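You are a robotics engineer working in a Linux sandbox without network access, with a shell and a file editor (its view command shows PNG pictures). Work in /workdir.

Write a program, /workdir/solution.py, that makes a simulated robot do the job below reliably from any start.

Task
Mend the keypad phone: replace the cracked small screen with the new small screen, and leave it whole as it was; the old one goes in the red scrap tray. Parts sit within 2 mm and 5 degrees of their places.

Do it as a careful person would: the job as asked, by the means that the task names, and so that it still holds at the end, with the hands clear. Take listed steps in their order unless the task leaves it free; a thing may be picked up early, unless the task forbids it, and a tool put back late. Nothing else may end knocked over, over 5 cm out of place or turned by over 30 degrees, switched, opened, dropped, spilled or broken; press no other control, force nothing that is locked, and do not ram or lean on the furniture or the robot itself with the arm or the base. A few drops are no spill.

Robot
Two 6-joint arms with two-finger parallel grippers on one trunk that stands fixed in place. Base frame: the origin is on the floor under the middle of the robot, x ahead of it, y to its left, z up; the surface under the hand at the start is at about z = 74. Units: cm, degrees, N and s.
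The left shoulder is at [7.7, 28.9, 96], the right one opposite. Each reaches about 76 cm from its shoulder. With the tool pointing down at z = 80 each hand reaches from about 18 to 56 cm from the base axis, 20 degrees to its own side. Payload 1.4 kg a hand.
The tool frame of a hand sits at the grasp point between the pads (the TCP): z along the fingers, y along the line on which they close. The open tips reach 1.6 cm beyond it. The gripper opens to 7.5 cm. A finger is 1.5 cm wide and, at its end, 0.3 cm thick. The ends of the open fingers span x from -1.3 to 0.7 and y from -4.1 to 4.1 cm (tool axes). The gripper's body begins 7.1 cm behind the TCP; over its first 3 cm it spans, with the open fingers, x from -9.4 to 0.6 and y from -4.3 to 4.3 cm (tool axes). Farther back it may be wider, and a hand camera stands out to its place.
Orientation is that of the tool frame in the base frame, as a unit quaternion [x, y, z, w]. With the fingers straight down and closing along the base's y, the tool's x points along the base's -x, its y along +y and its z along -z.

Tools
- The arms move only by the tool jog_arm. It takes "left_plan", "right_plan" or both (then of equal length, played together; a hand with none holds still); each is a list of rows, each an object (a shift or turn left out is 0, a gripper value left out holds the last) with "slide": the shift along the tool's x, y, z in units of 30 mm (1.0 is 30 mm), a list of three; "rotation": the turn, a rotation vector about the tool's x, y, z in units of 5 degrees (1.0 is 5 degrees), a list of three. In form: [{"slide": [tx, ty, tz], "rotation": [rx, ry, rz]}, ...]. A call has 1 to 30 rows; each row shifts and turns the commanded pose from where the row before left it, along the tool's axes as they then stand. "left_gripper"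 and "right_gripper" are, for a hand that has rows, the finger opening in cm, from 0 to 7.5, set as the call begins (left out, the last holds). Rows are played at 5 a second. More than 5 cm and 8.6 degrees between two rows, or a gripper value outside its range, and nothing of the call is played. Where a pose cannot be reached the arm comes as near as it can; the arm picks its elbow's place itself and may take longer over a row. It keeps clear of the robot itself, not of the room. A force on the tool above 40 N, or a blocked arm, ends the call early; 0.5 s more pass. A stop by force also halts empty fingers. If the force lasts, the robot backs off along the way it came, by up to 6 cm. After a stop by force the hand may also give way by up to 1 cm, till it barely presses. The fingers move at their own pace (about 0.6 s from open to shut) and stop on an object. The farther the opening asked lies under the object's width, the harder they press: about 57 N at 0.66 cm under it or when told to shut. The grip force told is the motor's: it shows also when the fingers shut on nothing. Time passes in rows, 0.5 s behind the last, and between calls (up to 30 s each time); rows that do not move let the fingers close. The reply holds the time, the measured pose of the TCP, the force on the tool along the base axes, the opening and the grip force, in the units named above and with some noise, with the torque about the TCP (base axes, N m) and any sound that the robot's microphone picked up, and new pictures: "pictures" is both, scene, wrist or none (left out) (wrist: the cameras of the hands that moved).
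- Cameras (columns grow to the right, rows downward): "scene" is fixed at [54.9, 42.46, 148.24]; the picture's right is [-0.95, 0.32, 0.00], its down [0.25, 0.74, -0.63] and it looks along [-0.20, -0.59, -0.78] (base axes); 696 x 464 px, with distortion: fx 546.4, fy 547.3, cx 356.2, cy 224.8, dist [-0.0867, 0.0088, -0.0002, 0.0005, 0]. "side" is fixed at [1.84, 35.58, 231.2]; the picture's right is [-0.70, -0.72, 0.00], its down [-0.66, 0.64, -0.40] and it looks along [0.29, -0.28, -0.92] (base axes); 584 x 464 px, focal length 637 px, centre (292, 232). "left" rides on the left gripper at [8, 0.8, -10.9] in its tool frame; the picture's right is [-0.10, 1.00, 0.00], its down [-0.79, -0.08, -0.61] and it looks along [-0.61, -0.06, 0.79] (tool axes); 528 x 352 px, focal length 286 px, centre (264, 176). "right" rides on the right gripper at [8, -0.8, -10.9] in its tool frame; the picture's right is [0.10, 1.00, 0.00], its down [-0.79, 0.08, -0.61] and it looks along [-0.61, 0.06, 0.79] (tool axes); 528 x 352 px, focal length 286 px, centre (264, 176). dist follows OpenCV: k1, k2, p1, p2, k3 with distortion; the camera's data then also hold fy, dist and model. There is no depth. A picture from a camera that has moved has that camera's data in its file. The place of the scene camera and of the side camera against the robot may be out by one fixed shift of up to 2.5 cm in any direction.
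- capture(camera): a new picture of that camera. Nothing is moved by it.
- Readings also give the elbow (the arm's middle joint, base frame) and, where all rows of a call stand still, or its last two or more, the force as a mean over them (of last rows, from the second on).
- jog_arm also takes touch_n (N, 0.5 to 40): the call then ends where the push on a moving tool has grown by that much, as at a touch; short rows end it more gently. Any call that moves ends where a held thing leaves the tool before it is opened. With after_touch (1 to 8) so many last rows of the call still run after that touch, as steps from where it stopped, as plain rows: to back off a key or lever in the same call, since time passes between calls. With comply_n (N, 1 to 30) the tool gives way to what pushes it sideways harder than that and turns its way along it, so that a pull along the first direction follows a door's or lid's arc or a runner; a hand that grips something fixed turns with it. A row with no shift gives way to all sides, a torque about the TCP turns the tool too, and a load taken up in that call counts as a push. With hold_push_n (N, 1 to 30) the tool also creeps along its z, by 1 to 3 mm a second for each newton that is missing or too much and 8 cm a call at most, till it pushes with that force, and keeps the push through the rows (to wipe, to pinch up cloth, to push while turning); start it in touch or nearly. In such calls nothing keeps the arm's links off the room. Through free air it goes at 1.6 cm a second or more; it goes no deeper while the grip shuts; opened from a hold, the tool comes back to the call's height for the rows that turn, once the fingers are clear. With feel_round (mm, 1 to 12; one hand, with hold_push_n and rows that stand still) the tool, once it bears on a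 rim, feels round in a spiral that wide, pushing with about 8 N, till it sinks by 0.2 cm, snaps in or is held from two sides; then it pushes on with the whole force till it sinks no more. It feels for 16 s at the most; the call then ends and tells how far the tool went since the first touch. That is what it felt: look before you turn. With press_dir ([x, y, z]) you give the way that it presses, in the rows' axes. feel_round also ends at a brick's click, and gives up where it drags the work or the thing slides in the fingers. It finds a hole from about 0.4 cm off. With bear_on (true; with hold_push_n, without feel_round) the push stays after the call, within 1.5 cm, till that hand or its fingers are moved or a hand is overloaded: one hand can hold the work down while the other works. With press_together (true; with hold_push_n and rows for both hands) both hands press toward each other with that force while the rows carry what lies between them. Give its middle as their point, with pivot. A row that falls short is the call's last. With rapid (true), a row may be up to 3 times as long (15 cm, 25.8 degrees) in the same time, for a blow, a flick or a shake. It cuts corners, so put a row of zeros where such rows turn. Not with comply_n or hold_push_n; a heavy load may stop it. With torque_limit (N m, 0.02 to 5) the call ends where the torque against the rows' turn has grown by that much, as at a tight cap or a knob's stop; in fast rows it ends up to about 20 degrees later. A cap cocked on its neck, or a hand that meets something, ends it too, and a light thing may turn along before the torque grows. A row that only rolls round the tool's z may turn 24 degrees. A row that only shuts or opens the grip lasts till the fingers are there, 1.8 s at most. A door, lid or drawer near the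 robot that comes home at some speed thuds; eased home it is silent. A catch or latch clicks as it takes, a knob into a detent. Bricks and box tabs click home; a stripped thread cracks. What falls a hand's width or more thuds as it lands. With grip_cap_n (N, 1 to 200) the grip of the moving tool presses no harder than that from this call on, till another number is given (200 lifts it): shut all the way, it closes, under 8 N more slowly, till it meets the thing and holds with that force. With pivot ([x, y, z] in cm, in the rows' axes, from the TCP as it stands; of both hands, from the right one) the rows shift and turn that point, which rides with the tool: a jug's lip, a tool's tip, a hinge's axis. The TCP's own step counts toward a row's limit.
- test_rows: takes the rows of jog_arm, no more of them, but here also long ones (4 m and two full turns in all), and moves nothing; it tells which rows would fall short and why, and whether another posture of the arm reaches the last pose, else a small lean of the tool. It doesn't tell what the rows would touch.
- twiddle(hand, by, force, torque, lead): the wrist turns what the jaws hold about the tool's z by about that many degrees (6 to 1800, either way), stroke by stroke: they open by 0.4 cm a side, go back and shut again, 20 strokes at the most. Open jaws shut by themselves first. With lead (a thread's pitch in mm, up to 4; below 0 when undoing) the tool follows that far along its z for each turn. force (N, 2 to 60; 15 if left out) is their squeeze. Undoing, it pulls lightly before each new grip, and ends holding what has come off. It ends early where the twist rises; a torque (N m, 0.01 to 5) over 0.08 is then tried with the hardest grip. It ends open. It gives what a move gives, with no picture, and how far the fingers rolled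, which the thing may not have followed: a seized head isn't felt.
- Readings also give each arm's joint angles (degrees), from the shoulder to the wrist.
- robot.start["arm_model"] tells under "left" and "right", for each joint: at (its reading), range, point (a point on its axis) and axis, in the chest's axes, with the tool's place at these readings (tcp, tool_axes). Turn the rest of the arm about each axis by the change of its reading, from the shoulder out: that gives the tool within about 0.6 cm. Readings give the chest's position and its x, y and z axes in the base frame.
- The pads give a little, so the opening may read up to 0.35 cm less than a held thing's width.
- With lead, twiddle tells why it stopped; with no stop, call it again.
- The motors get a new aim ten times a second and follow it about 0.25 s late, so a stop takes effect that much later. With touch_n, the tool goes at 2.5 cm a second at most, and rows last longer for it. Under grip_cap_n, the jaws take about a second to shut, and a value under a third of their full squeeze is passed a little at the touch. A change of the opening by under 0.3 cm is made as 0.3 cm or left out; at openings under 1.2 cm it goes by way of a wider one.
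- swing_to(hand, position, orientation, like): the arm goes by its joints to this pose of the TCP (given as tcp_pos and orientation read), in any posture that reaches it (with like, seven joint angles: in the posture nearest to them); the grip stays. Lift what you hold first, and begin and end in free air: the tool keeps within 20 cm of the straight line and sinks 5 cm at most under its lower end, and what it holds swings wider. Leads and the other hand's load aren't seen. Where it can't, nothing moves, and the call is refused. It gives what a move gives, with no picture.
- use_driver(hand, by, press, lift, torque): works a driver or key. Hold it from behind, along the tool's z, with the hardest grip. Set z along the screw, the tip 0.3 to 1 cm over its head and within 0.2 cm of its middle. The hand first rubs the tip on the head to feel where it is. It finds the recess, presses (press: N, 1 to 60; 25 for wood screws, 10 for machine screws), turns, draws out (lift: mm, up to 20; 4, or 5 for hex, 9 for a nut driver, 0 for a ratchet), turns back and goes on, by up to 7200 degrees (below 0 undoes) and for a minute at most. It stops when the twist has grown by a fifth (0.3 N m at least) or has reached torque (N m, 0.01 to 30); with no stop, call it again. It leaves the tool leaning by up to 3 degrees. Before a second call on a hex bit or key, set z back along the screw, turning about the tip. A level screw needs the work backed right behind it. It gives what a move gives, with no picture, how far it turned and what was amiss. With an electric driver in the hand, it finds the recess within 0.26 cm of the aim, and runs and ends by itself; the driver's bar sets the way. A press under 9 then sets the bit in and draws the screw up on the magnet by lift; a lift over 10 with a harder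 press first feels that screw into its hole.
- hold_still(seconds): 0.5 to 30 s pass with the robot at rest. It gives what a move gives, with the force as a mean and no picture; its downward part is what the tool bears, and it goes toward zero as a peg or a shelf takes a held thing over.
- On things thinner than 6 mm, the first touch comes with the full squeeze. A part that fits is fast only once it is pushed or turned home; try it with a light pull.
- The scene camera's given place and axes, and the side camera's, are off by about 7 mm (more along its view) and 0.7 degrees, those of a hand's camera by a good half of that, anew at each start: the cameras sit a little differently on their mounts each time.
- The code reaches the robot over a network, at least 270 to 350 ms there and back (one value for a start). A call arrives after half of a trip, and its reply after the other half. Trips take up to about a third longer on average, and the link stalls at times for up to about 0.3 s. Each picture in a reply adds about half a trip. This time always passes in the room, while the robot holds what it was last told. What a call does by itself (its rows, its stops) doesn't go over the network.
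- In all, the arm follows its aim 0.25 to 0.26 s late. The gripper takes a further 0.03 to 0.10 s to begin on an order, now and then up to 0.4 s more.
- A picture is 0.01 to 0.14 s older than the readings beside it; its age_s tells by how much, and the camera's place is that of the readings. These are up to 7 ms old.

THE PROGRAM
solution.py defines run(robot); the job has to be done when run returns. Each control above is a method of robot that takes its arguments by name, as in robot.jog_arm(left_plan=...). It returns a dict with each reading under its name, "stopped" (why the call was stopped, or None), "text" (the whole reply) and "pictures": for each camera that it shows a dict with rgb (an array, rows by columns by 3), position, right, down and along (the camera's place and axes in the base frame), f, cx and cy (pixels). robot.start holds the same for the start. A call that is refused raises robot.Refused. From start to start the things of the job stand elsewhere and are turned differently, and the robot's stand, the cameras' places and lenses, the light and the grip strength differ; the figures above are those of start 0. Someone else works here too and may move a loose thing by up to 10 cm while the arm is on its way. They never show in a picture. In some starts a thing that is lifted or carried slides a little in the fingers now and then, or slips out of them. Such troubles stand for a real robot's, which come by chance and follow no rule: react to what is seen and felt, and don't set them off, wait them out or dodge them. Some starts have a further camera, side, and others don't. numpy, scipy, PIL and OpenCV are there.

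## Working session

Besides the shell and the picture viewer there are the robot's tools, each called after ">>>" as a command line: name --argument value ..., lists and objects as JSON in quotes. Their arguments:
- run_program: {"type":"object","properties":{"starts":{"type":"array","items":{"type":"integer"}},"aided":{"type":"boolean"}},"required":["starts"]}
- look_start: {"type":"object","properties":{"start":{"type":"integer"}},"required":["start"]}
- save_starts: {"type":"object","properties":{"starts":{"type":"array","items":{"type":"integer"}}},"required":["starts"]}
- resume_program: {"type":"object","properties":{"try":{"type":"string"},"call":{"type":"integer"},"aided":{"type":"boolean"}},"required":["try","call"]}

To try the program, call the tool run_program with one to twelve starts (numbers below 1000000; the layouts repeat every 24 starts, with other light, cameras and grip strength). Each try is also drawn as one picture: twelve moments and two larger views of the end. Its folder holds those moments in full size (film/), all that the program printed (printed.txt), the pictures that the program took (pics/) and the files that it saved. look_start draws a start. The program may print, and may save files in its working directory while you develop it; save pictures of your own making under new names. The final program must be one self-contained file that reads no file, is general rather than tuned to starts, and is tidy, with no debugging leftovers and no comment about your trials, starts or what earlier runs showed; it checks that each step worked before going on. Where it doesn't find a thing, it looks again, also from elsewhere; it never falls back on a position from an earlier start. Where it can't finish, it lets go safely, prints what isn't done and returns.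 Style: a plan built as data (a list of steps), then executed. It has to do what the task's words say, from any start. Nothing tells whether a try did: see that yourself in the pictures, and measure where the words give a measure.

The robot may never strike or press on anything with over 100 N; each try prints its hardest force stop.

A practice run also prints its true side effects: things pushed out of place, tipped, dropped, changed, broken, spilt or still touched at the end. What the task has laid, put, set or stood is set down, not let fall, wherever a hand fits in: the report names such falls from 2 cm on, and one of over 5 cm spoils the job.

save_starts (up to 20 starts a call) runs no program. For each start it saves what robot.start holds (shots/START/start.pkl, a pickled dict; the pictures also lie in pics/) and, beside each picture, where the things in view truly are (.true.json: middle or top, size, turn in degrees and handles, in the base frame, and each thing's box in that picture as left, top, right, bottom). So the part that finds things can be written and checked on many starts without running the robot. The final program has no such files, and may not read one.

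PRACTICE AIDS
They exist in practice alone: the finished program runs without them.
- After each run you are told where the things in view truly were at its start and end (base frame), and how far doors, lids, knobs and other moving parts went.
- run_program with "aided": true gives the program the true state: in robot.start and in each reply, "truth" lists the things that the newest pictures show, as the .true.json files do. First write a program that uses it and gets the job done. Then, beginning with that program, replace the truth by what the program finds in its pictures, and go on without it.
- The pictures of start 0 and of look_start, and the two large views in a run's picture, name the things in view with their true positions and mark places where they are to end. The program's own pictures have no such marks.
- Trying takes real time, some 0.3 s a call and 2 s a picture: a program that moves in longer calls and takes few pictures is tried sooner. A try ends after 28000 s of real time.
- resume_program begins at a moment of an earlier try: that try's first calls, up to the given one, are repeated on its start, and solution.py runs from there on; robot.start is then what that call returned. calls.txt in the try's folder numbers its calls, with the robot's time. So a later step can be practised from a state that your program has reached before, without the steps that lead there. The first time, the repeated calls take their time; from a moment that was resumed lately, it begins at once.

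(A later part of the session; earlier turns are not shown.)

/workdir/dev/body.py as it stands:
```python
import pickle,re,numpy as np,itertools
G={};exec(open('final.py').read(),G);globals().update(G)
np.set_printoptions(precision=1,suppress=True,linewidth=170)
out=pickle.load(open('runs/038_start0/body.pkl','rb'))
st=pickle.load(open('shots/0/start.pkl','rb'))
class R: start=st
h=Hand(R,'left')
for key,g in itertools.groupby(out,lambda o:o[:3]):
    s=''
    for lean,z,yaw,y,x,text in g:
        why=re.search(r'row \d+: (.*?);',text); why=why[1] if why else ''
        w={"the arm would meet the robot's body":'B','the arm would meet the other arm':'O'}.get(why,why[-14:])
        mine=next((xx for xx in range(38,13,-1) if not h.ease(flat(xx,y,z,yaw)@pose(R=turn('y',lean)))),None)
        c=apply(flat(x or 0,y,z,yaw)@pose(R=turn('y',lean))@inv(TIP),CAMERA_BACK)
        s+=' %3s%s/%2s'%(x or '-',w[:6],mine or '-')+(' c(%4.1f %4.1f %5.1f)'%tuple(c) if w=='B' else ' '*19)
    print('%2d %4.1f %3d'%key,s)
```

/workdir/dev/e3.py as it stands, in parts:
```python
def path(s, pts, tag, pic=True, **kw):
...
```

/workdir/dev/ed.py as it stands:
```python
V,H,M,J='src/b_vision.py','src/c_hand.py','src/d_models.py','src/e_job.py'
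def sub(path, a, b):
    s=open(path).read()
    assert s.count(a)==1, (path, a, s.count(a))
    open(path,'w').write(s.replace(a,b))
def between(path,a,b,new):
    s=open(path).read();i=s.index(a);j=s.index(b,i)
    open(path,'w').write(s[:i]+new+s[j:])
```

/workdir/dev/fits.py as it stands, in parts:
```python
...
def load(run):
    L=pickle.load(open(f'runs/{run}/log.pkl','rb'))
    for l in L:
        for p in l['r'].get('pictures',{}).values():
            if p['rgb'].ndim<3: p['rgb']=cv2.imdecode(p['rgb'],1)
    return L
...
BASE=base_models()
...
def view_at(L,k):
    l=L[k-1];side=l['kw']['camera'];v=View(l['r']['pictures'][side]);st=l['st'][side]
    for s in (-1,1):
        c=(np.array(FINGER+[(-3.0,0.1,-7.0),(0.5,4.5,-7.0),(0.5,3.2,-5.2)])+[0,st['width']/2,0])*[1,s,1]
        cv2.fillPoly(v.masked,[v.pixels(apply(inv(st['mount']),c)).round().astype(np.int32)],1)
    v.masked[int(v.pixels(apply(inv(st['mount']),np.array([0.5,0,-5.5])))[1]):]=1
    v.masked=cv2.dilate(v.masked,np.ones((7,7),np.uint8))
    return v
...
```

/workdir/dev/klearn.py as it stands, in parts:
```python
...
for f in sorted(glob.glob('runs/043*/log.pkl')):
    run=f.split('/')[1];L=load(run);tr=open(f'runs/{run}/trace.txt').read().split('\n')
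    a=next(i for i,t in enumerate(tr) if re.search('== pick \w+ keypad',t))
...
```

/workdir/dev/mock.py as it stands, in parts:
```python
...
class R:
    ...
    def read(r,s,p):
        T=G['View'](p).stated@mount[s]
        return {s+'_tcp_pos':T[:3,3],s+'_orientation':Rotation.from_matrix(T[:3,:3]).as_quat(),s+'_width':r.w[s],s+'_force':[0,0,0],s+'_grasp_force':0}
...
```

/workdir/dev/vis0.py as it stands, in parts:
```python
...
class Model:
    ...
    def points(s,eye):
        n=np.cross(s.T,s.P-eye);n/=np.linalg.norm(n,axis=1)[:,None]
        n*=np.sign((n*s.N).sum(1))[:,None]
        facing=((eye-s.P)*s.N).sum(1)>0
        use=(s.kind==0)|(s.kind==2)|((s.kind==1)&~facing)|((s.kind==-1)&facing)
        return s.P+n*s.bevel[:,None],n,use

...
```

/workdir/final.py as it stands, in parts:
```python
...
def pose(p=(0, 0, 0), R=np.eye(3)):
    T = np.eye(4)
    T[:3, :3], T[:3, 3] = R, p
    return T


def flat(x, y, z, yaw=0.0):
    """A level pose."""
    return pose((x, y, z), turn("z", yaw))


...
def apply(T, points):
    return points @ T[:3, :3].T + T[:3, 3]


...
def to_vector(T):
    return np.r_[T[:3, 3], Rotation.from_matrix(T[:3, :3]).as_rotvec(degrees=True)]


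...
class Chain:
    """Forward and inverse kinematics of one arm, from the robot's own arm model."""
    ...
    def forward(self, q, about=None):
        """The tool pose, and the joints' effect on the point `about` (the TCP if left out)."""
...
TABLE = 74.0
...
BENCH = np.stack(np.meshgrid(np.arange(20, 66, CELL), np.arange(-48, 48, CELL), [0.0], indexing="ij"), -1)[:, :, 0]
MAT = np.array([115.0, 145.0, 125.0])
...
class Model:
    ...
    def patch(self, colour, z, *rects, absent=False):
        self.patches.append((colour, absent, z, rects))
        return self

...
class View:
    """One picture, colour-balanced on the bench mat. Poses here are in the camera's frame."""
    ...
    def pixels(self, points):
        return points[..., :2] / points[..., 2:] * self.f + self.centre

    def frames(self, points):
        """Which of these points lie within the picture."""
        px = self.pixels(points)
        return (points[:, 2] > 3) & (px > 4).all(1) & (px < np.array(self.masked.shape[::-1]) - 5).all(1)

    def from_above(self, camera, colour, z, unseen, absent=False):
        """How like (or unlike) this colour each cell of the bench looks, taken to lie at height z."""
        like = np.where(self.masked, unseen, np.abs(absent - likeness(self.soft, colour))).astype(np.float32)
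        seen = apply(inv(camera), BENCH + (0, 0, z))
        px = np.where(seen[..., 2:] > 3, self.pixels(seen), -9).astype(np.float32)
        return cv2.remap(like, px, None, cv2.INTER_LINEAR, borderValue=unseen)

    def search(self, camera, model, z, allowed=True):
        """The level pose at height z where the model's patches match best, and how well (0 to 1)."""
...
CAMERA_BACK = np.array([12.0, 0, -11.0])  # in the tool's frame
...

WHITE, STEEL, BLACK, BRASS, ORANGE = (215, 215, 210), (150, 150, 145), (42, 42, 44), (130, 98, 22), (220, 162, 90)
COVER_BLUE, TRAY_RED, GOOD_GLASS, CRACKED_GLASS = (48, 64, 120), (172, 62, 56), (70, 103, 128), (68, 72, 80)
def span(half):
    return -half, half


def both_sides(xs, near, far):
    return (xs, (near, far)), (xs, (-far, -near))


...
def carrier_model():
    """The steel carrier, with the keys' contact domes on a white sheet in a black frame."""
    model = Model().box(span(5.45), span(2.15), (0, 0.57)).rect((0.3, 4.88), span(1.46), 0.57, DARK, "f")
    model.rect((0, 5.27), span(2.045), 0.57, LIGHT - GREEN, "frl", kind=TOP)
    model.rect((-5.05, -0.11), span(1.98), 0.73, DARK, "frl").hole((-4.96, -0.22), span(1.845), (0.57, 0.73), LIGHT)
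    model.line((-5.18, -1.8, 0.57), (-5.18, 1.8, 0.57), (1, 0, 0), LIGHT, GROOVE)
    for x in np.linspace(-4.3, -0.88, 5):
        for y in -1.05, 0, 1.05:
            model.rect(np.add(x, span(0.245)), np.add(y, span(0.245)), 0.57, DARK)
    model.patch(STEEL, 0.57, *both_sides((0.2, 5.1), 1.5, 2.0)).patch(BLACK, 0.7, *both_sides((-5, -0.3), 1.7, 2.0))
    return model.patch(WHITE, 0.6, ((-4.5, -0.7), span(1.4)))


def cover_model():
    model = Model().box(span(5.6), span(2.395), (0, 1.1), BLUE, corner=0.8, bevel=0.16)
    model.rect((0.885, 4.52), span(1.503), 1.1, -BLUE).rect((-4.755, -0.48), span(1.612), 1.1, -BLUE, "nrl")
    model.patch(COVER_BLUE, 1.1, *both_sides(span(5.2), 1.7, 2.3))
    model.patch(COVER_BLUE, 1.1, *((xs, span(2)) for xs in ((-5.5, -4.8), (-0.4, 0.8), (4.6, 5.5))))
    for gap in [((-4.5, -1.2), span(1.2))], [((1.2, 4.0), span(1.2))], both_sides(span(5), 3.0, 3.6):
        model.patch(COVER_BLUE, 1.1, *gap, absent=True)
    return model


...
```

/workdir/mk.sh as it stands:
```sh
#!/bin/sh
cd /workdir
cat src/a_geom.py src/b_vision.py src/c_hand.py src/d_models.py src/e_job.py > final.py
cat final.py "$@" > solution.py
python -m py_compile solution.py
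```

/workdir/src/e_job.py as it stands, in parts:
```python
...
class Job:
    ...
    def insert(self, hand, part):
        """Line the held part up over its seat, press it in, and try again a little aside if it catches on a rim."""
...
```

```bash
cd /workdir && sed -n '/^#236 == find carrier/,+45p' runs/048_start7/trace.txt | cut -c1-170 | grep -v "identify.*False"; cat > dev/spotcheck.py <<'E'
import sys
sys.path.insert(0,'dev')
from fits import *
exec(open('src/e_job.py').read().split('class Thing')[0])
np.set_printoptions(precision=2,suppress=True,linewidth=200)
def camera_at(L,k,start):
    l=L[k-1];side=l['kw']['camera'];st=l['st'][side];ch=Chain(start,side)
    return pose(st['errors'][6:])@ch.forward(st['q']+st['errors'][:6])[0]@st['mount']
if __name__=='__main__':
    start=pickle.load(open('shots/0/start.pkl','rb'))
    run,c=sys.argv[1].split(':');L=load(run);c=int(c);v=view_at(L,c)
    cam=v.stated
    m=BASE['carrier']
    tr=[t['centre'] for t in L[c-1]['r']['truth'] if t['name'].startswith('steel') and 'centre' in t][0];print(tr)
    near=norm(BENCH[...,:2]-tr[:2],axis=-1)<9
    for z in (0,1.2):
        for al in (near,~near):
            T,s=v.search(cam,m,TABLE+z,al);print(z,to_vector(T),s)
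    ims=[np.uint8(255*v.from_above(cam,col,TABLE+h,0.1,ab)) for col,ab,h,_ in m.patches]
    im=np.vstack([cv2.resize(i,None,fx=1.3,fy=1.3) for i in ims]);a=cv2.resize(np.uint8(np.clip(v.rgb,0,255))[...,::-1],None,fx=2,fy=2)
    H=max(len(im),len(a));pad=lambda i:np.pad(i,((0,H-len(i)),(0,0),(0,0)))
    cv2.imwrite('pics/a.png',np.hstack([pad(a),pad(cv2.cvtColor(im,cv2.COLOR_GRAY2BGR))]))
E
python dev/spotcheck.py 048_start7:238;  python - <<'E'
import pickle
L=pickle.load(open('/workdir/runs/048_start7/log.pkl','rb'))
for i in (243,244,245): print(L[i]['call'], [t for t in L[i]['r']['text'].split('\n') if not t.startswith('right')][:12])
E
```

```text
#236 == find carrier left
#238 spot left carrier [ 56.75   5.25  74.   -24.  ]
#240 spot left carrier [ 54.75   6.25  74.   -18.  ]
#240 see carrier 0.16 tip [ -0.94   0.49   8.74  -0.16  -0.01 -10.04] at [ 54.75   6.25  74.     0.     0.   -18.  ] true [39.0, 20.6, 74.4] 2.0 0
#240 spot left carrier [ 54.75   6.25  74.   -18.  ]
#242 spot left carrier [ 54.5    6.25  74.   -18.  ]
#242 see carrier 0.27 tip [ -6.26   1.42  12.49  -0.03  -0.11 -10.11] at [ 54.5    6.25  74.     0.     0.   -18.  ] true [39.0, 20.6, 74.4] 2.0 0
#242 spot left carrier [ 54.5    6.25  74.   -18.  ]
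#244 spot left carrier [ 55.25   6.    74.   -24.  ]
#245    TEXT ['left hand out of reach, approached as far as the arm can: row 13 (row 13: the arm would me'] [4.4, -2.9, 7.2]
#246 !!TROUBLE the left hand was stopped: out of reach
#247 spot left carrier [45.5  9.5 76.5 18. ]
#249 spot left carrier [ 45.     3.75  74.   -90.  ]
#249 see carrier 0.26 tip [-7.19 -3.01 11.22  0.05  0.12 59.74] at [ 45.     3.75  74.     0.     0.   -90.  ] true [39.0, 20.6, 74.4] 2.0 0
#249 spot left carrier [ 45.     3.75  74.   -90.  ]
#251 spot left carrier [ 45.25   3.75  74.   -90.  ]
#251 see carrier 0.25 tip [-3.6  -6.41 12.64  0.1  -0.23 53.61] at [ 45.25   3.75  74.     0.     0.   -90.  ] true [39.0, 20.6, 74.4] 2.0 0
#251 spot left carrier [ 45.25   3.75  74.   -90.  ]
#253 spot left carrier [ 45.5    3.75  74.   -84.  ]
#255 spot left carrier [45.5   8.25 77.5  -6.  ]
#257 spot left carrier [65.75 -1.25 77.5  66.  ]
#257 spot left carrier [65.75 -1.25 77.5  66.  ]
#261 spot left carrier None
#261 spot left carrier None
#263 spot left carrier [45.25 11.   77.5  18.  ]
#265 spot left carrier [45.75  8.25 77.5  -6.  ]
#265 see carrier 0.46 tip [ -3.76   4.42   8.45   0.05   0.33 -22.59] at [45.75  8.25 77.5   0.    0.   -6.  ] true [39.0, 20.6, 74.4] 2.0 0
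#265 spot left carrier [45.75  8.25 77.5  -6.  ]
#267 spot left carrier [65.75 -1.5  77.5  66.  ]
#267 spot left carrier [65.75 -1.5  77.5  66.  ]
#269 spot left carrier None
#271 spot left carrier [44.5   7.75 77.5  -6.  ]
#273 spot left carrier None
#273 spot left carrier None
[39.0, 20.6, 74.4]
0 [37.5  21.75 74.    0.    0.    0.  ] 0.42369935
0 [64.5  9.  74.   0.   0.  36. ] 0.3843804
1.2 [36.75 22.   75.2   0.    0.    0.  ] 0.37775785
1.2 [65.75  8.75 75.2   0.    0.   48.  ] 0.39505324
capture ['taken']
jog_arm ['clock: 381.3', 'left_tcp_pos: [23.28, 24.35, 93.21]', 'left_orientation: [0.198, 0.965, -0.014, 0.169]', 'left_force: [4.4, -2.9, 7.2]', 'left_torque: [0.56, 1.42, 0.1]', 'left_width: 7.49', 'left_grasp_force: 0.0', 'left_joint angles: [20.0, -29.2, 0.0, 136.8, 52.8, 91.2, -3.3]', 'left_elbow: [-4.2, 33.72, 119.09]', "left hand out of reach, approached as far as the arm can: row 13 (row 13: the arm would meet the robot's body; short by 0.4 cm and 0.0 degrees)", "left joints allow a turn about the tool's z of: [110.0, -130.0]", 'chest position: [0.01, 0.01, 96.0]']
jog_arm ['clock: 382.4', 'left_tcp_pos: [25.89, 24.39, 93.78]', 'left_orientation: [0.198, 0.967, -0.013, 0.16]', 'left_force: [-1.1, -1.1, -1.5]', 'left_torque: [0.02, 0.02, 0.02]', 'left_width: 7.49', 'left_grasp_force: 0.0', 'left_joint angles: [17.3, -22.1, 0.0, 131.5, 52.1, 90.4, -5.9]', 'left_elbow: [-1.6, 32.41, 120.48]', "left joints allow a turn about the tool's z of: [120.0, -130.0]", 'chest position: [0.01, 0.01, 96.0]', 'chest axes: [[1.0, 0.0, 0.0], [0.0, 1.0, 0.0], [0.0, 0.0, 1.0]]']
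```

View /workdir/pics/a.png

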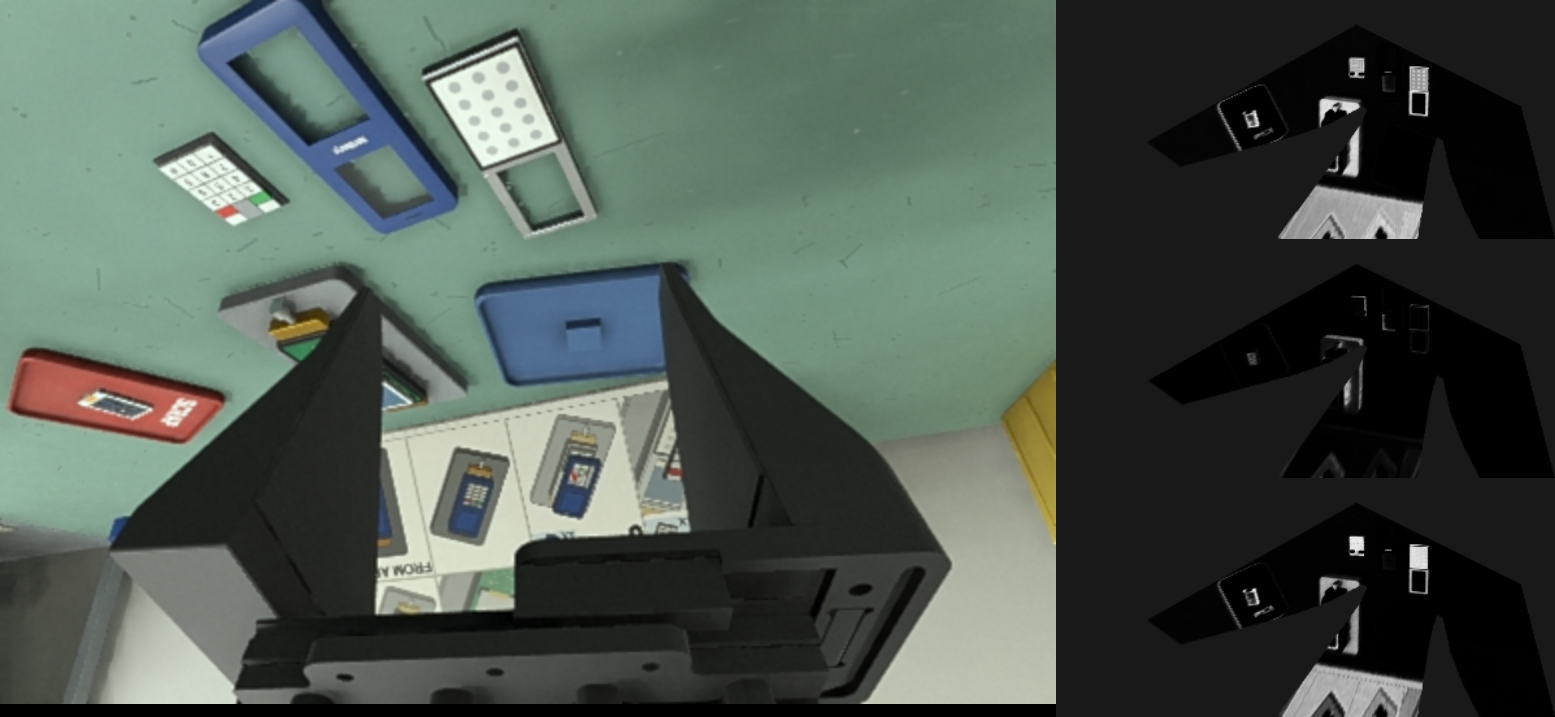

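```bash
cd /workdir && cat > dev/carrset.py <<'E'
import sys,glob
sys.path.insert(0,'dev')
from spotcheck import *
S=[]
for run in sorted(x[5:] for x in glob.glob('runs/04[5-8]*')):
    L=load(run);last=None
    T=open(f'runs/{run}/trace.txt').read()
    calls=sorted({int(l.split()[0][1:]) for l in T.split('\n') if ' spot ' in l and ('carrier' in l or 'keypad' in l)})
    n=0
    for c in calls:
        l=L[c-1]
        if l['call']!='capture': continue
        tr=[t for t in l['r']['truth'] if t['name'].startswith('steel') and 'centre' in t]
        if not tr: continue
        t=tr[0];v=view_at(L,c)
        P=flat(*t['centre'],t['yaw']+90)
        pts=apply(inv(v.stated)@P,BASE['carrier'].at);fr=v.frames(pts)
        px=v.pixels(pts[fr]).round().astype(int)
        vis=(v.masked[px[:,1],px[:,0]]==0).sum()/len(pts) if fr.any() else 0
        d=norm(v.stated[:3,3]-P[:3,3])
        if vis>0.9 and d<40 and n<14:
            n+=1
            kp=[k['centre'] for k in l['r']['truth'] if k['name']=='keypad' and 'centre' in k]
            loaded=bool(kp) and norm(np.subtract(kp[0],t['centre']))<3.5
            S.append((run,c,v,np.array(t['centre']),t['tilt'],loaded,d))
print(len(S),sum(s[5] for s in S),sum(s[4]>5 for s in S))
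pickle.dump([(a,b,dict(v.__dict__),*r) for a,b,v,*r in S],open('dev/carrset.pkl','wb'))
E
python dev/carrset.py; nproc; cat > dev/carreval.py <<'E'
import sys
sys.path.insert(0,'dev')
from spotcheck import *
from multiprocessing import Pool
cv2.setNumThreads(1)
S=pickle.load(open('dev/carrset.pkl','rb'))
def variant(k):
    m=carrier_model();steel,black,white=m.patches[:3]
    def P(col,z,*r,absent=False): return (col,absent,z,r)
    beside=P(WHITE,0.6,*both_sides((-4.8,-0.4),2.4,3.1),absent=True)
    window=P(STEEL,0.57,((1.3,4.0),span(0.8)),absent=True)
    m.patches={0:[steel,black,white],1:[steel,white,beside,window],2:[steel,black,white,beside,window],
      3:[steel,white,P(MAT,0.3,*both_sides(span(5),2.9,3.5),((1.3,4.0),span(0.8)))],
      4:[steel,white,P(STEEL,0.57,*both_sides(span(5),2.6,3.3),absent=True),window],
      5:[steel,white,white,P(STEEL,0.57,*both_sides(span(5),2.6,3.3),absent=True),window]}[k]
    return m
KS=[int(k) for k in sys.argv[1].split(',')]
def one(s):
    run,c,d,tr,tilt,loaded,dist=s;v=View.__new__(View);v.__dict__=d;out=[]
    for k in KS:
        m=variant(k);hits=[v.search(v.stated,m,TABLE+z) for z in (0,1.2,2.5,3.5)]
        T,sc=max(hits,key=quality)
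        out.append((norm(T[:2,3]-tr[:2])<4 and sc>0.3,sc))
    return out
with Pool() as p: R=p.map(one,S)
for j,k in enumerate(KS):
    for name,sel in (('bare',lambda s:not s[5] and s[4]<5),('loaded',lambda s:s[5] and s[4]<5),('tilted',lambda s:s[4]>=5)):
        r=[x[j] for x,s in zip(R,S) if sel(s)]
        print(k,name,'%d/%d'%(sum(x[0] for x in r),len(r)),'true',np.percentile([x[1] for x in r if x[0]] or [0],(0,25,50)),'false',np.percentile([x[1] for x in r if not x[0]] or [0],(50,100)))
E
time python dev/carreval.py 0,1,2,3,4,5
```

```text
100 68 40
2
0 bare 1/6 true [0.44 0.44 0.44] false [0.49 0.52]
0 loaded 54/54 true [0.49 0.55 0.59] false [0. 0.]
0 tilted 34/40 true [0.45 0.48 0.51] false [0.52 0.53]
1 bare 6/6 true [0.86 0.87 0.89] false [0. 0.]
1 loaded 54/54 true [0.78 0.81 0.83] false [0. 0.]
1 tilted 40/40 true [0.68 0.83 0.86] false [0. 0.]
2 bare 4/6 true [0.55 0.59 0.6 ] false [0.55 0.55]
2 loaded 54/54 true [0.65 0.7  0.72] false [0. 0.]
2 tilted 39/40 true [0.55 0.62 0.64] false [0.6 0.6]
3 bare 6/6 true [0.8  0.83 0.85] false [0. 0.]
3 loaded 54/54 true [0.7  0.75 0.78] false [0. 0.]
3 tilted 31/40 true [0.65 0.68 0.7 ] false [0.62 0.72]
4 bare 6/6 true [0.86 0.87 0.89] false [0. 0.]
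4 loaded 54/54 true [0.77 0.82 0.83] false [0. 0.]
4 tilted 40/40 true [0.68 0.77 0.8 ] false [0. 0.]
5 bare 6/6 true [0.84 0.87 0.88] false [0. 0.]
5 loaded 54/54 true [0.72 0.77 0.79] false [0. 0.]
5 tilted 40/40 true [0.62 0.76 0.78] false [0. 0.]
real	8m28.535s
user	15m52.576s
sys	0m15.925s
```

```bash
cd /workdir && python - <<'E'
exec(open('dev/ed.py').read())
between(M,'''    model.patch(STEEL, 0.57, *both_sides((0.2, 5.1)''','''

def cover_model''','''    model.patch(STEEL, 0.57, *both_sides((0.2, 5.1), 1.5, 2.0)).patch(STEEL, 0.57, ((1.3, 4.0), span(0.8)), absent=True)
    model.patch(WHITE, 0.6, ((-4.5, -0.7), span(1.4)))
    return model.patch(WHITE, 0.6, *both_sides((-4.8, -0.4), 2.4, 3.1), absent=True)
''')
sub(M,'''WHITE, STEEL, BLACK, BRASS, ORANGE = (215, 215, 210), (150, 150, 145), (42, 42, 44), (130, 98, 22), (220, 162, 90)''','''WHITE, STEEL, BRASS, ORANGE = (215, 215, 210), (150, 150, 145), (130, 98, 22), (220, 162, 90)''')
E
./mk.sh; awk 'length>120' final.py; grep -n BLACK final.py; python - <<'E'
import pickle,glob,numpy as np
G={};exec(open('/workdir/final.py').read(),G);globals().update(G)
np.set_printoptions(precision=1,suppress=True,linewidth=200)
st=pickle.load(open('/workdir/shots/0/start.pkl','rb'))
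C={s:Chain(st,s) for s in ('left','right')}
print(C['left'].points[:2])
rows=[]
for f in sorted(glob.glob('/workdir/runs/04[4-8]*/log.pkl')):
    L=pickle.load(open(f,'rb'))
    for k,l in enumerate(L,1):
        if l['call']!='jog_arm': continue
        s='left' if 'left_plan' in l['kw'] else 'right';r=l['r']
        T=pose(r[s+'_tcp_pos'],Rotation.from_quat(r[s+'_orientation']).as_matrix());c=apply(T,CAMERA_BACK);d=norm(c-C[s].points[0])
        body="robot's body" in r['text']
        if d<10.5 or body or norm(r[s+'_torque'])>0.9: rows.append((d,f[14:-8],k,s,c,np.array(r[s+'_tcp_pos']),np.array(r[s+'_force']),norm(r[s+'_torque']),body))
rows.sort(key=lambda x:x[0]);print(len(rows))
for r in rows[:25]+[x for x in rows[25:] if x[-1] or x[-2]>0.9][:25]: print('%.1f'%r[0],*r[1:7],'%.2f'%r[7],r[8])
E
```

```text
[[ 6.  30.  91.9]
 [ 7.7 28.9 96. ]]
173
8.4 048_start7 245 left [ 9.4 29.9 99.6] [23.3 24.4 93.2] [ 4.4 -2.9  7.2] 1.53 True
8.4 045_start9 48 left [11.6 27.2 97.5] [25.5 20.  93.1] [ 0.  -0.5 -0.9] 0.05 False
8.5 044_start228 46 left [11.8 27.1 97.5] [25.4 19.6 92.6] [ 1.1 -0.5 -0.6] 0.03 False
8.6 046_start19 242 left [11.9 26.9 97.3] [25.5 19.6 92.2] [0.4 0.  0.2] 0.02 False
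8.6 046_start17 62 left [11.4 26.9 97.8] [25.2 19.7 93. ] [ 0.4 -1.2 -0.5] 0.01 False
8.6 047_start21 228 left [11.3 23.4 90.1] [21.5 11.7 85.3] [0.6 0.4 0.6] 0.01 False
8.6 044_start228 26 left [11.8 27.  97.5] [25.5 19.5 92.7] [ 1.8 -0.2  0.3] 0.01 False
8.6 047_start21 44 left [11.5 27.  97.9] [25.2 19.8 93.1] [-1.1  0.2 -0.8] 0.09 False
8.6 044_start1 44 left [11.7 26.8 97.6] [25.2 19.6 92.1] [ 0.   0.4 -0.7] 0.02 False
8.7 045_start9 28 left [11.6 26.9 97.8] [25.6 19.8 93.4] [1.2 0.2 0.3] 0.06 False
8.7 046_start17 24 left [11.4 27.1 98. ] [25.1 19.8 93.2] [-0.1  0.1  0.3] 0.04 False
8.7 045_start15 46 left [11.5 26.4 97.6] [25.2 19.2 92.6] [ 0.1 -0.5 -1.7] 0.02 False
8.7 045_start15 93 left [11.8 26.7 97.5] [25.5 19.3 92.7] [ 0.9 -0.7  0.3] 0.05 False
8.7 046_start19 46 left [12.  26.5 97.2] [25.7 19.3 92.2] [ 1.  -1.2 -0.1] 0.05 False
8.7 046_start17 437 left [ 9.9 28.6 99.6] [25.2 25.3 94.9] [ 0.5 -0.4 -0.5] 0.03 False
8.7 048_start17 24 left [11.5 26.9 98. ] [25.2 19.6 93.1] [-0.7  0.4  0. ] 0.04 False
8.7 045_start13 19 right [ 12.  -27.1  97.6] [ 25.7 -19.7  93. ] [0.6 0.3 0.9] 0.02 False
8.7 048_start21 44 left [11.8 26.9 97.7] [25.6 19.6 93. ] [ 0.3 -0.6  0.1] 0.02 False
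8.7 046_start16 64 left [11.6 26.7 97.7] [25.2 19.4 92.5] [-0.3 -1.1  0.3] 0.07 False
8.7 046_start19 182 left [12.  26.9 97.5] [25.6 19.5 92.4] [-1.  -0.1 -1.5] 0.03 False
8.8 046_start21 44 left [11.8 26.8 97.7] [25.6 19.6 93. ] [-0.1 -0.2 -0.4] 0.06 False
8.8 045_start13 107 right [ 12.1 -27.2  97.6] [ 25.8 -19.9  93. ] [-0.1  1.2  0.4] 0.03 False
8.8 047_start21 24 left [11.9 27.3 97.9] [25.6 19.9 93.1] [ 0.5 -0.8  0.6] 0.02 False
8.8 046_start17 390 right [ 10.4 -28.9  99.5] [ 25.7 -25.5  95. ] [ 0.8 -0.2  0.7] 0.04 False
8.8 044_start6 26 left [11.8 26.7 97.7] [25.4 19.5 92.4] [ 0.3  0.7 -0.4] 0.01 False
```

```bash
cd /workdir && python dev/body.py | cut -c1-230 | head -50; python - <<'E'
import pickle,glob,numpy as np
G={};exec(open('/workdir/final.py').read(),G);globals().update(G)
np.set_printoptions(precision=1,suppress=True,linewidth=200)
st=pickle.load(open('/workdir/shots/0/start.pkl','rb'))
C={s:Chain(st,s) for s in ('left','right')}
print(C['left'].points, C['left'].limits.T)
rows=[]
for f in sorted(glob.glob('/workdir/runs/04[4-8]*/log.pkl')):
    L=pickle.load(open(f,'rb'))
    for k,l in enumerate(L,1):
        if l['call']!='jog_arm': continue
        s='left' if 'left_plan' in l['kw'] else 'right';r=l['r']
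        T=pose(r[s+'_tcp_pos'],Rotation.from_quat(r[s+'_orientation']).as_matrix());c=apply(T,CAMERA_BACK);d=norm(c-C[s].points[1])
        body="robot's body" in r['text']
        if d<4.7 or body or norm(r[s+'_torque'])>0.9: rows.append((d,f[14:-8],k,s,c,np.array(r[s+'_joint angles']),np.array(r[s+'_force']),norm(r[s+'_torque']),body))
rows.sort(key=lambda x:x[0]);print(len(rows))
for r in rows[:30]: print('%.1f'%r[0],*r[1:7],'%.2f'%r[7],r[8])
E
```

```text
 0 74.4 -50   25B/26 c(15.1  7.9  81.5)  25B/26 c(15.1 15.9  81.5)  25B/26 c(15.1 23.9  81.5)  25B/26 c(15.1 31.9  81.5)  25B/26 c(15.1 39.9  81.5)
 0 74.4 -25   29B/30 c(15.0  2.5  81.5)  29B/30 c(15.0 10.5  81.5)  28B/30 c(14.0 18.5  81.5)  29B/30 c(15.0 26.5  81.5)  29B/30 c(15.0 34.5  81.5)
 0 74.4   0   30B/31 c(14.5 -4.0  81.5)  30B/31 c(14.5  4.0  81.5)  30B/31 c(14.5 12.0  81.5)  30B/31 c(14.5 20.0  81.5)  30B/31 c(14.5 28.0  81.5)
 0 78.0 -50   23B/26 c(13.1  7.9  85.1)  23B/26 c(13.1 15.9  85.1)  23B/26 c(13.1 23.9  85.1)  23B/26 c(13.1 31.9  85.1)  23B/26 c(13.1 39.9  85.1)
 0 78.0 -25   25B/30 c(11.0  2.5  85.1)  25B/30 c(11.0 10.5  85.1)  25B/30 c(11.0 18.5  85.1)  26B/30 c(12.0 26.5  85.1)  27B/30 c(13.0 34.5  85.1)
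 0 78.0   0   24B/31 c( 8.5 -4.0  85.1)  28B/31 c(12.5  4.0  85.1)  28B/31 c(12.5 12.0  85.1)  28B/31 c(12.5 20.0  85.1)  26B/31 c(10.5 28.0  85.1)
 0 82.0 -50   21B/21 c(11.1  7.9  89.1)  21B/21 c(11.1 15.9  89.1)  21B/21 c(11.1 23.9  89.1)  21B/22 c(11.1 31.9  89.1)  21B/21 c(11.1 39.9  89.1)
 0 82.0 -25   19B/21 c( 5.0  2.5  89.1)  19B/21 c( 5.0 10.5  89.1)  19B/21 c( 5.0 18.5  89.1)  22B/26 c( 8.0 26.5  89.1)  20B/25 c( 6.0 34.5  89.1)
 0 82.0   0   17B/21 c( 1.5 -4.0  89.1)  17B/21 c( 1.5  4.0  89.1)  17B/21 c( 1.5 12.0  89.1)  17B/21 c( 1.5 20.0  89.1)  25B/28 c( 9.5 28.0  89.1)
 0 86.0 -50   17B/21 c( 7.1  7.9  93.1)  17B/21 c( 7.1 15.9  93.1)  17B/21 c( 7.1 23.9  93.1)  20B/23 c(10.1 31.9  93.1)  18B/21 c( 8.1 39.9  93.1)
 0 86.0 -25   16B/21 c( 2.0  2.5  93.1)  15B/21 c( 1.0 10.5  93.1)  15B/21 c( 1.0 18.5  93.1)  24B/26 c(10.0 26.5  93.1)  22B/25 c( 8.0 34.5  93.1)
 0 86.0   0   15B/21 c(-0.5 -4.0  93.1)  14B/21 c(-1.5  4.0  93.1)   -/21                     14B/21 c(-1.5 20.0  93.1)  26B/28 c(10.5 28.0  93.1)
 0 90.0 -50    -/21                      -/21                      -/21                     20B/21 c(10.1 31.9  97.1)  17B/21 c( 7.1 39.9  97.1)
 0 90.0 -25    -/21                      -/21                      -/21                     22B/24 c( 8.0 26.5  97.1)  21B/23 c( 7.0 34.5  97.1)
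 0 90.0   0    -/21                      -/21                      -/21                      -/21                     25B/26 c( 9.5 28.0  97.1)
 0 94.0 -50    -/21                      -/21                      -/21                     17B/21 c( 7.1 31.9 101.1)  15B/21 c( 5.1 39.9 101.1)
 0 94.0 -25    -/21                      -/21                      -/21                      -/21                     18B/21 c( 4.0 34.5 101.1)
 0 94.0   0    -/21                      -/21                      -/21                      -/21                     21B/21 c( 5.5 28.0 101.1)
20 74.4 -20   18B/21 c( 6.6  0.1  86.3)  18B/21 c( 6.6  8.1  86.3)  18B/21 c( 6.6 16.1  86.3)  19B/21 c( 7.6 24.1  86.3)  19B/21 c( 7.6 32.1  86.3)
20 74.4   0   16B/21 c( 3.9 -4.0  86.3)  16B/21 c( 3.9  4.0  86.3)  16B/21 c( 3.9 12.0  86.3)  19B/21 c( 6.9 20.0  86.3)  20B/22 c( 7.9 28.0  86.3)
20 74.4  20   18B/21 c( 6.6 -8.1  86.3)  18B/21 c( 6.6 -0.1  86.3)  18B/21 c( 6.6  7.9  86.3)  18B/21 c( 6.6 15.9  86.3)  20B/21 c( 8.6 23.9  86.3)
20 78.0 -20   18B/21 c( 6.6  0.1  89.9)  18B/21 c( 6.6  8.1  89.9)  18B/21 c( 6.6 16.1  89.9)  18B/21 c( 6.6 24.1  89.9)  19B/24 c( 7.6 32.1  89.9)
20 78.0   0   16B/21 c( 3.9 -4.0  89.9)  16B/21 c( 3.9  4.0  89.9)  16B/21 c( 3.9 12.0  89.9)  16B/21 c( 3.9 20.0  89.9)  20B/25 c( 7.9 28.0  89.9)
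20 78.0  20   18B/21 c( 6.6 -8.1  89.9)  18B/21 c( 6.6 -0.1  89.9)  18B/21 c( 6.6  7.9  89.9)  18B/21 c( 6.6 15.9  89.9)  18B/21 c( 6.6 23.9  89.9)
20 82.0 -20   18B/21 c( 6.6  0.1  93.9)  18B/21 c( 6.6  8.1  93.9)  18B/21 c( 6.6 16.1  93.9)  19B/21 c( 7.6 24.1  93.9)  21B/24 c( 9.6 32.1  93.9)
20 82.0   0   16B/21 c( 3.9 -4.0  93.9)  16B/21 c( 3.9  4.0  93.9)  16B/21 c( 3.9 12.0  93.9)  16B/21 c( 3.9 20.0  93.9)  22B/25 c( 9.9 28.0  93.9)
20 82.0  20   18B/21 c( 6.6 -8.1  93.9)  18B/21 c( 6.6 -0.1  93.9)  18B/21 c( 6.6  7.9  93.9)  18B/21 c( 6.6 15.9  93.9)  21B/21 c( 9.6 23.9  93.9)
35 74.4 -20   38 the s/38                     17B/20 c( 8.9  7.0  89.1)  17B/20 c( 8.9 15.0  89.1)  17B/20 c( 8.9 23.0  89.1)  17B/20 c( 8.9 31.0  89.1)
35 74.4   0   38 the s/38                     15B/20 c( 6.4  4.0  89.1)  15B/20 c( 6.4 12.0  89.1)  15B/20 c( 6.4 20.0  89.1)  16B/21 c( 7.4 28.0  89.1)
35 74.4  20   17B/20 c( 8.9 -7.0  89.1)  17B/20 c( 8.9  1.0  89.1)  17B/20 c( 8.9  9.0  89.1)  17B/20 c( 8.9 17.0  89.1)  17B/20 c( 8.9 25.0  89.1)
35 78.0 -20   38 the s/38                     17B/20 c( 8.9  7.0  92.7)  17B/20 c( 8.9 15.0  92.7)  17B/20 c( 8.9 23.0  92.7)  17B/21 c( 8.9 31.0  92.7)
35 78.0   0   38 the s/38                     16B/20 c( 7.4  4.0  92.7)  16B/20 c( 7.4 12.0  92.7)  16B/20 c( 7.4 20.0  92.7)  18B/21 c( 9.4 28.0  92.7)
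35 78.0  20   17B/20 c( 8.9 -7.0  92.7)  17B/20 c( 8.9  1.0  92.7)  17B/20 c( 8.9  9.0  92.7)  17B/20 c( 8.9 17.0  92.7)  17B/20 c( 8.9 25.0  92.7)
35 82.0 -20   38 the s/38                     17B/20 c( 8.9  7.0  96.7)  17B/20 c( 8.9 15.0  96.7)  17B/20 c( 8.9 23.0  96.7)  18B/20 c( 9.9 31.0  96.7)
35 82.0   0   38 the s/38                     16B/20 c( 7.4  4.0  96.7)  16B/20 c( 7.4 12.0  96.7)  16B/20 c( 7.4 20.0  96.7)  18B/20 c( 9.4 28.0  96.7)
35 82.0  20   17B/20 c( 8.9 -7.0  96.7)  17B/20 c( 8.9  1.0  96.7)  17B/20 c( 8.9  9.0  96.7)  17B/20 c( 8.9 17.0  96.7)  18B/20 c( 9.9 25.0  96.7)
[[  6.   30.   91.9]
 [  7.7  28.9  96. ]
 [ 14.4  24.8 121.2]
 [ 35.8  11.6 123.3]
 [ 39.1   9.5 115.9]
 [ 35.8  11.6 112.3]] [[-148.  -88.    2.  -88.    2. -118.]
 [ 173.  118.  175.   88.  178.  118.]]
20
4.1 048_start7 245 left [ 9.4 29.9 99.6] [ 20.  -29.2   0.  136.8  52.8  91.2  -3.3] [ 4.4 -2.9  7.2] 1.53 True
4.2 046_start17 437 left [ 9.9 28.6 99.6] [ 13.4 -32.2   0.  135.7  50.5  89.9   1.6] [ 0.5 -0.4 -0.5] 0.03 False
4.3 046_start17 390 right [ 10.4 -28.9  99.5] [ 11.8 -31.8   0.  135.4  49.7  88.6   0.1] [ 0.8 -0.2  0.7] 0.04 False
4.3 046_start17 598 left [ 9.9 28.5 99.7] [ 13.7 -31.8   0.  135.3  50.9  90.    2. ] [0.5 0.5 0. ] 0.03 False
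4.4 046_start17 366 left [10.  28.4 99.6] [ 14.2 -31.7   0.  135.3  50.4  90.7   2.2] [ 1.1  0.5 -0.1] 0.04 False
4.4 046_start17 238 left [10.  28.4 99.7] [ 13.9 -32.    0.  135.3  50.7  90.3   2.1] [1.  1.2 0.1] 0.05 False
4.4 046_start17 516 left [10.1 28.4 99.6] [ 13.6 -31.8   0.  135.2  50.5  90.2   1.9] [0.2 0.  0.4] 0.02 False
4.5 046_start17 285 left [10.  28.4 99.8] [ 13.8 -31.8   0.  135.1  50.9  90.1   2.1] [-0.3 -0.1  0.4] 0.03 False
4.5 046_start17 174 left [10.4 26.9 98.9] [ 29.3 -28.7   0.  135.6  47.6  90.2   2.1] [ 0.5 -0.5  0.1] 0.02 False
4.5 045_start9 48 left [11.6 27.2 97.5] [ 26.6 -27.    0.  137.6  42.7  89.1  -0.2] [ 0.  -0.5 -0.9] 0.05 False
4.5 046_start17 467 right [ 10.6 -28.9  99.6] [ 11.6 -31.3   0.  135.   49.6  88.5   0.2] [ 0.5  0.7 -0.1] 0.04 False
4.5 046_start17 667 left [10.  28.7 99.9] [ 13.  -31.9   0.  134.8  51.4  89.8   1.3] [0.3 0.3 0.7] 0.05 False
4.6 046_start17 686 right [ 10.5 -28.9  99.7] [ 11.6 -31.3   0.  134.8  50.1  88.6   0. ] [1.1 0.5 0. ] 0.02 False
4.6 046_start17 62 left [11.4 26.9 97.8] [ 27.7 -26.    0.  136.9  43.7  89.5   0.6] [ 0.4 -1.2 -0.5] 0.01 False
4.6 047_start21 44 left [11.5 27.  97.9] [ 28.8 -26.2   0.  136.7  43.9  91.1   0.5] [-1.1  0.2 -0.8] 0.09 False
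4.6 046_start17 24 left [11.4 27.1 98. ] [ 27.5 -26.1   0.  136.5  44.4  89.1  -0.1] [-0.1  0.1  0.3] 0.04 False
4.7 046_start17 200 left [ 10.1  28.4 100. ] [ 14.3 -31.6   0.  134.6  51.1  90.6   2.3] [-1.6 -0.3 -1.9] 0.04 False
4.7 044_start228 46 left [11.8 27.1 97.5] [ 29.2 -25.1   0.  137.2  42.7  91.3  -0.6] [ 1.1 -0.5 -0.6] 0.03 False
4.7 046_start17 315 right [ 10.5 -28.8  99.9] [ 11.9 -31.1   0.  134.5  50.3  88.6   0.3] [0.3 0.3 0.1] 0.05 False
4.7 046_start17 558 right [ 10.7 -28.9  99.8] [ 11.5 -31.1   0.  134.5  49.8  88.4  -0.2] [-1.6  0.4 -1.6] 0.05 False
```

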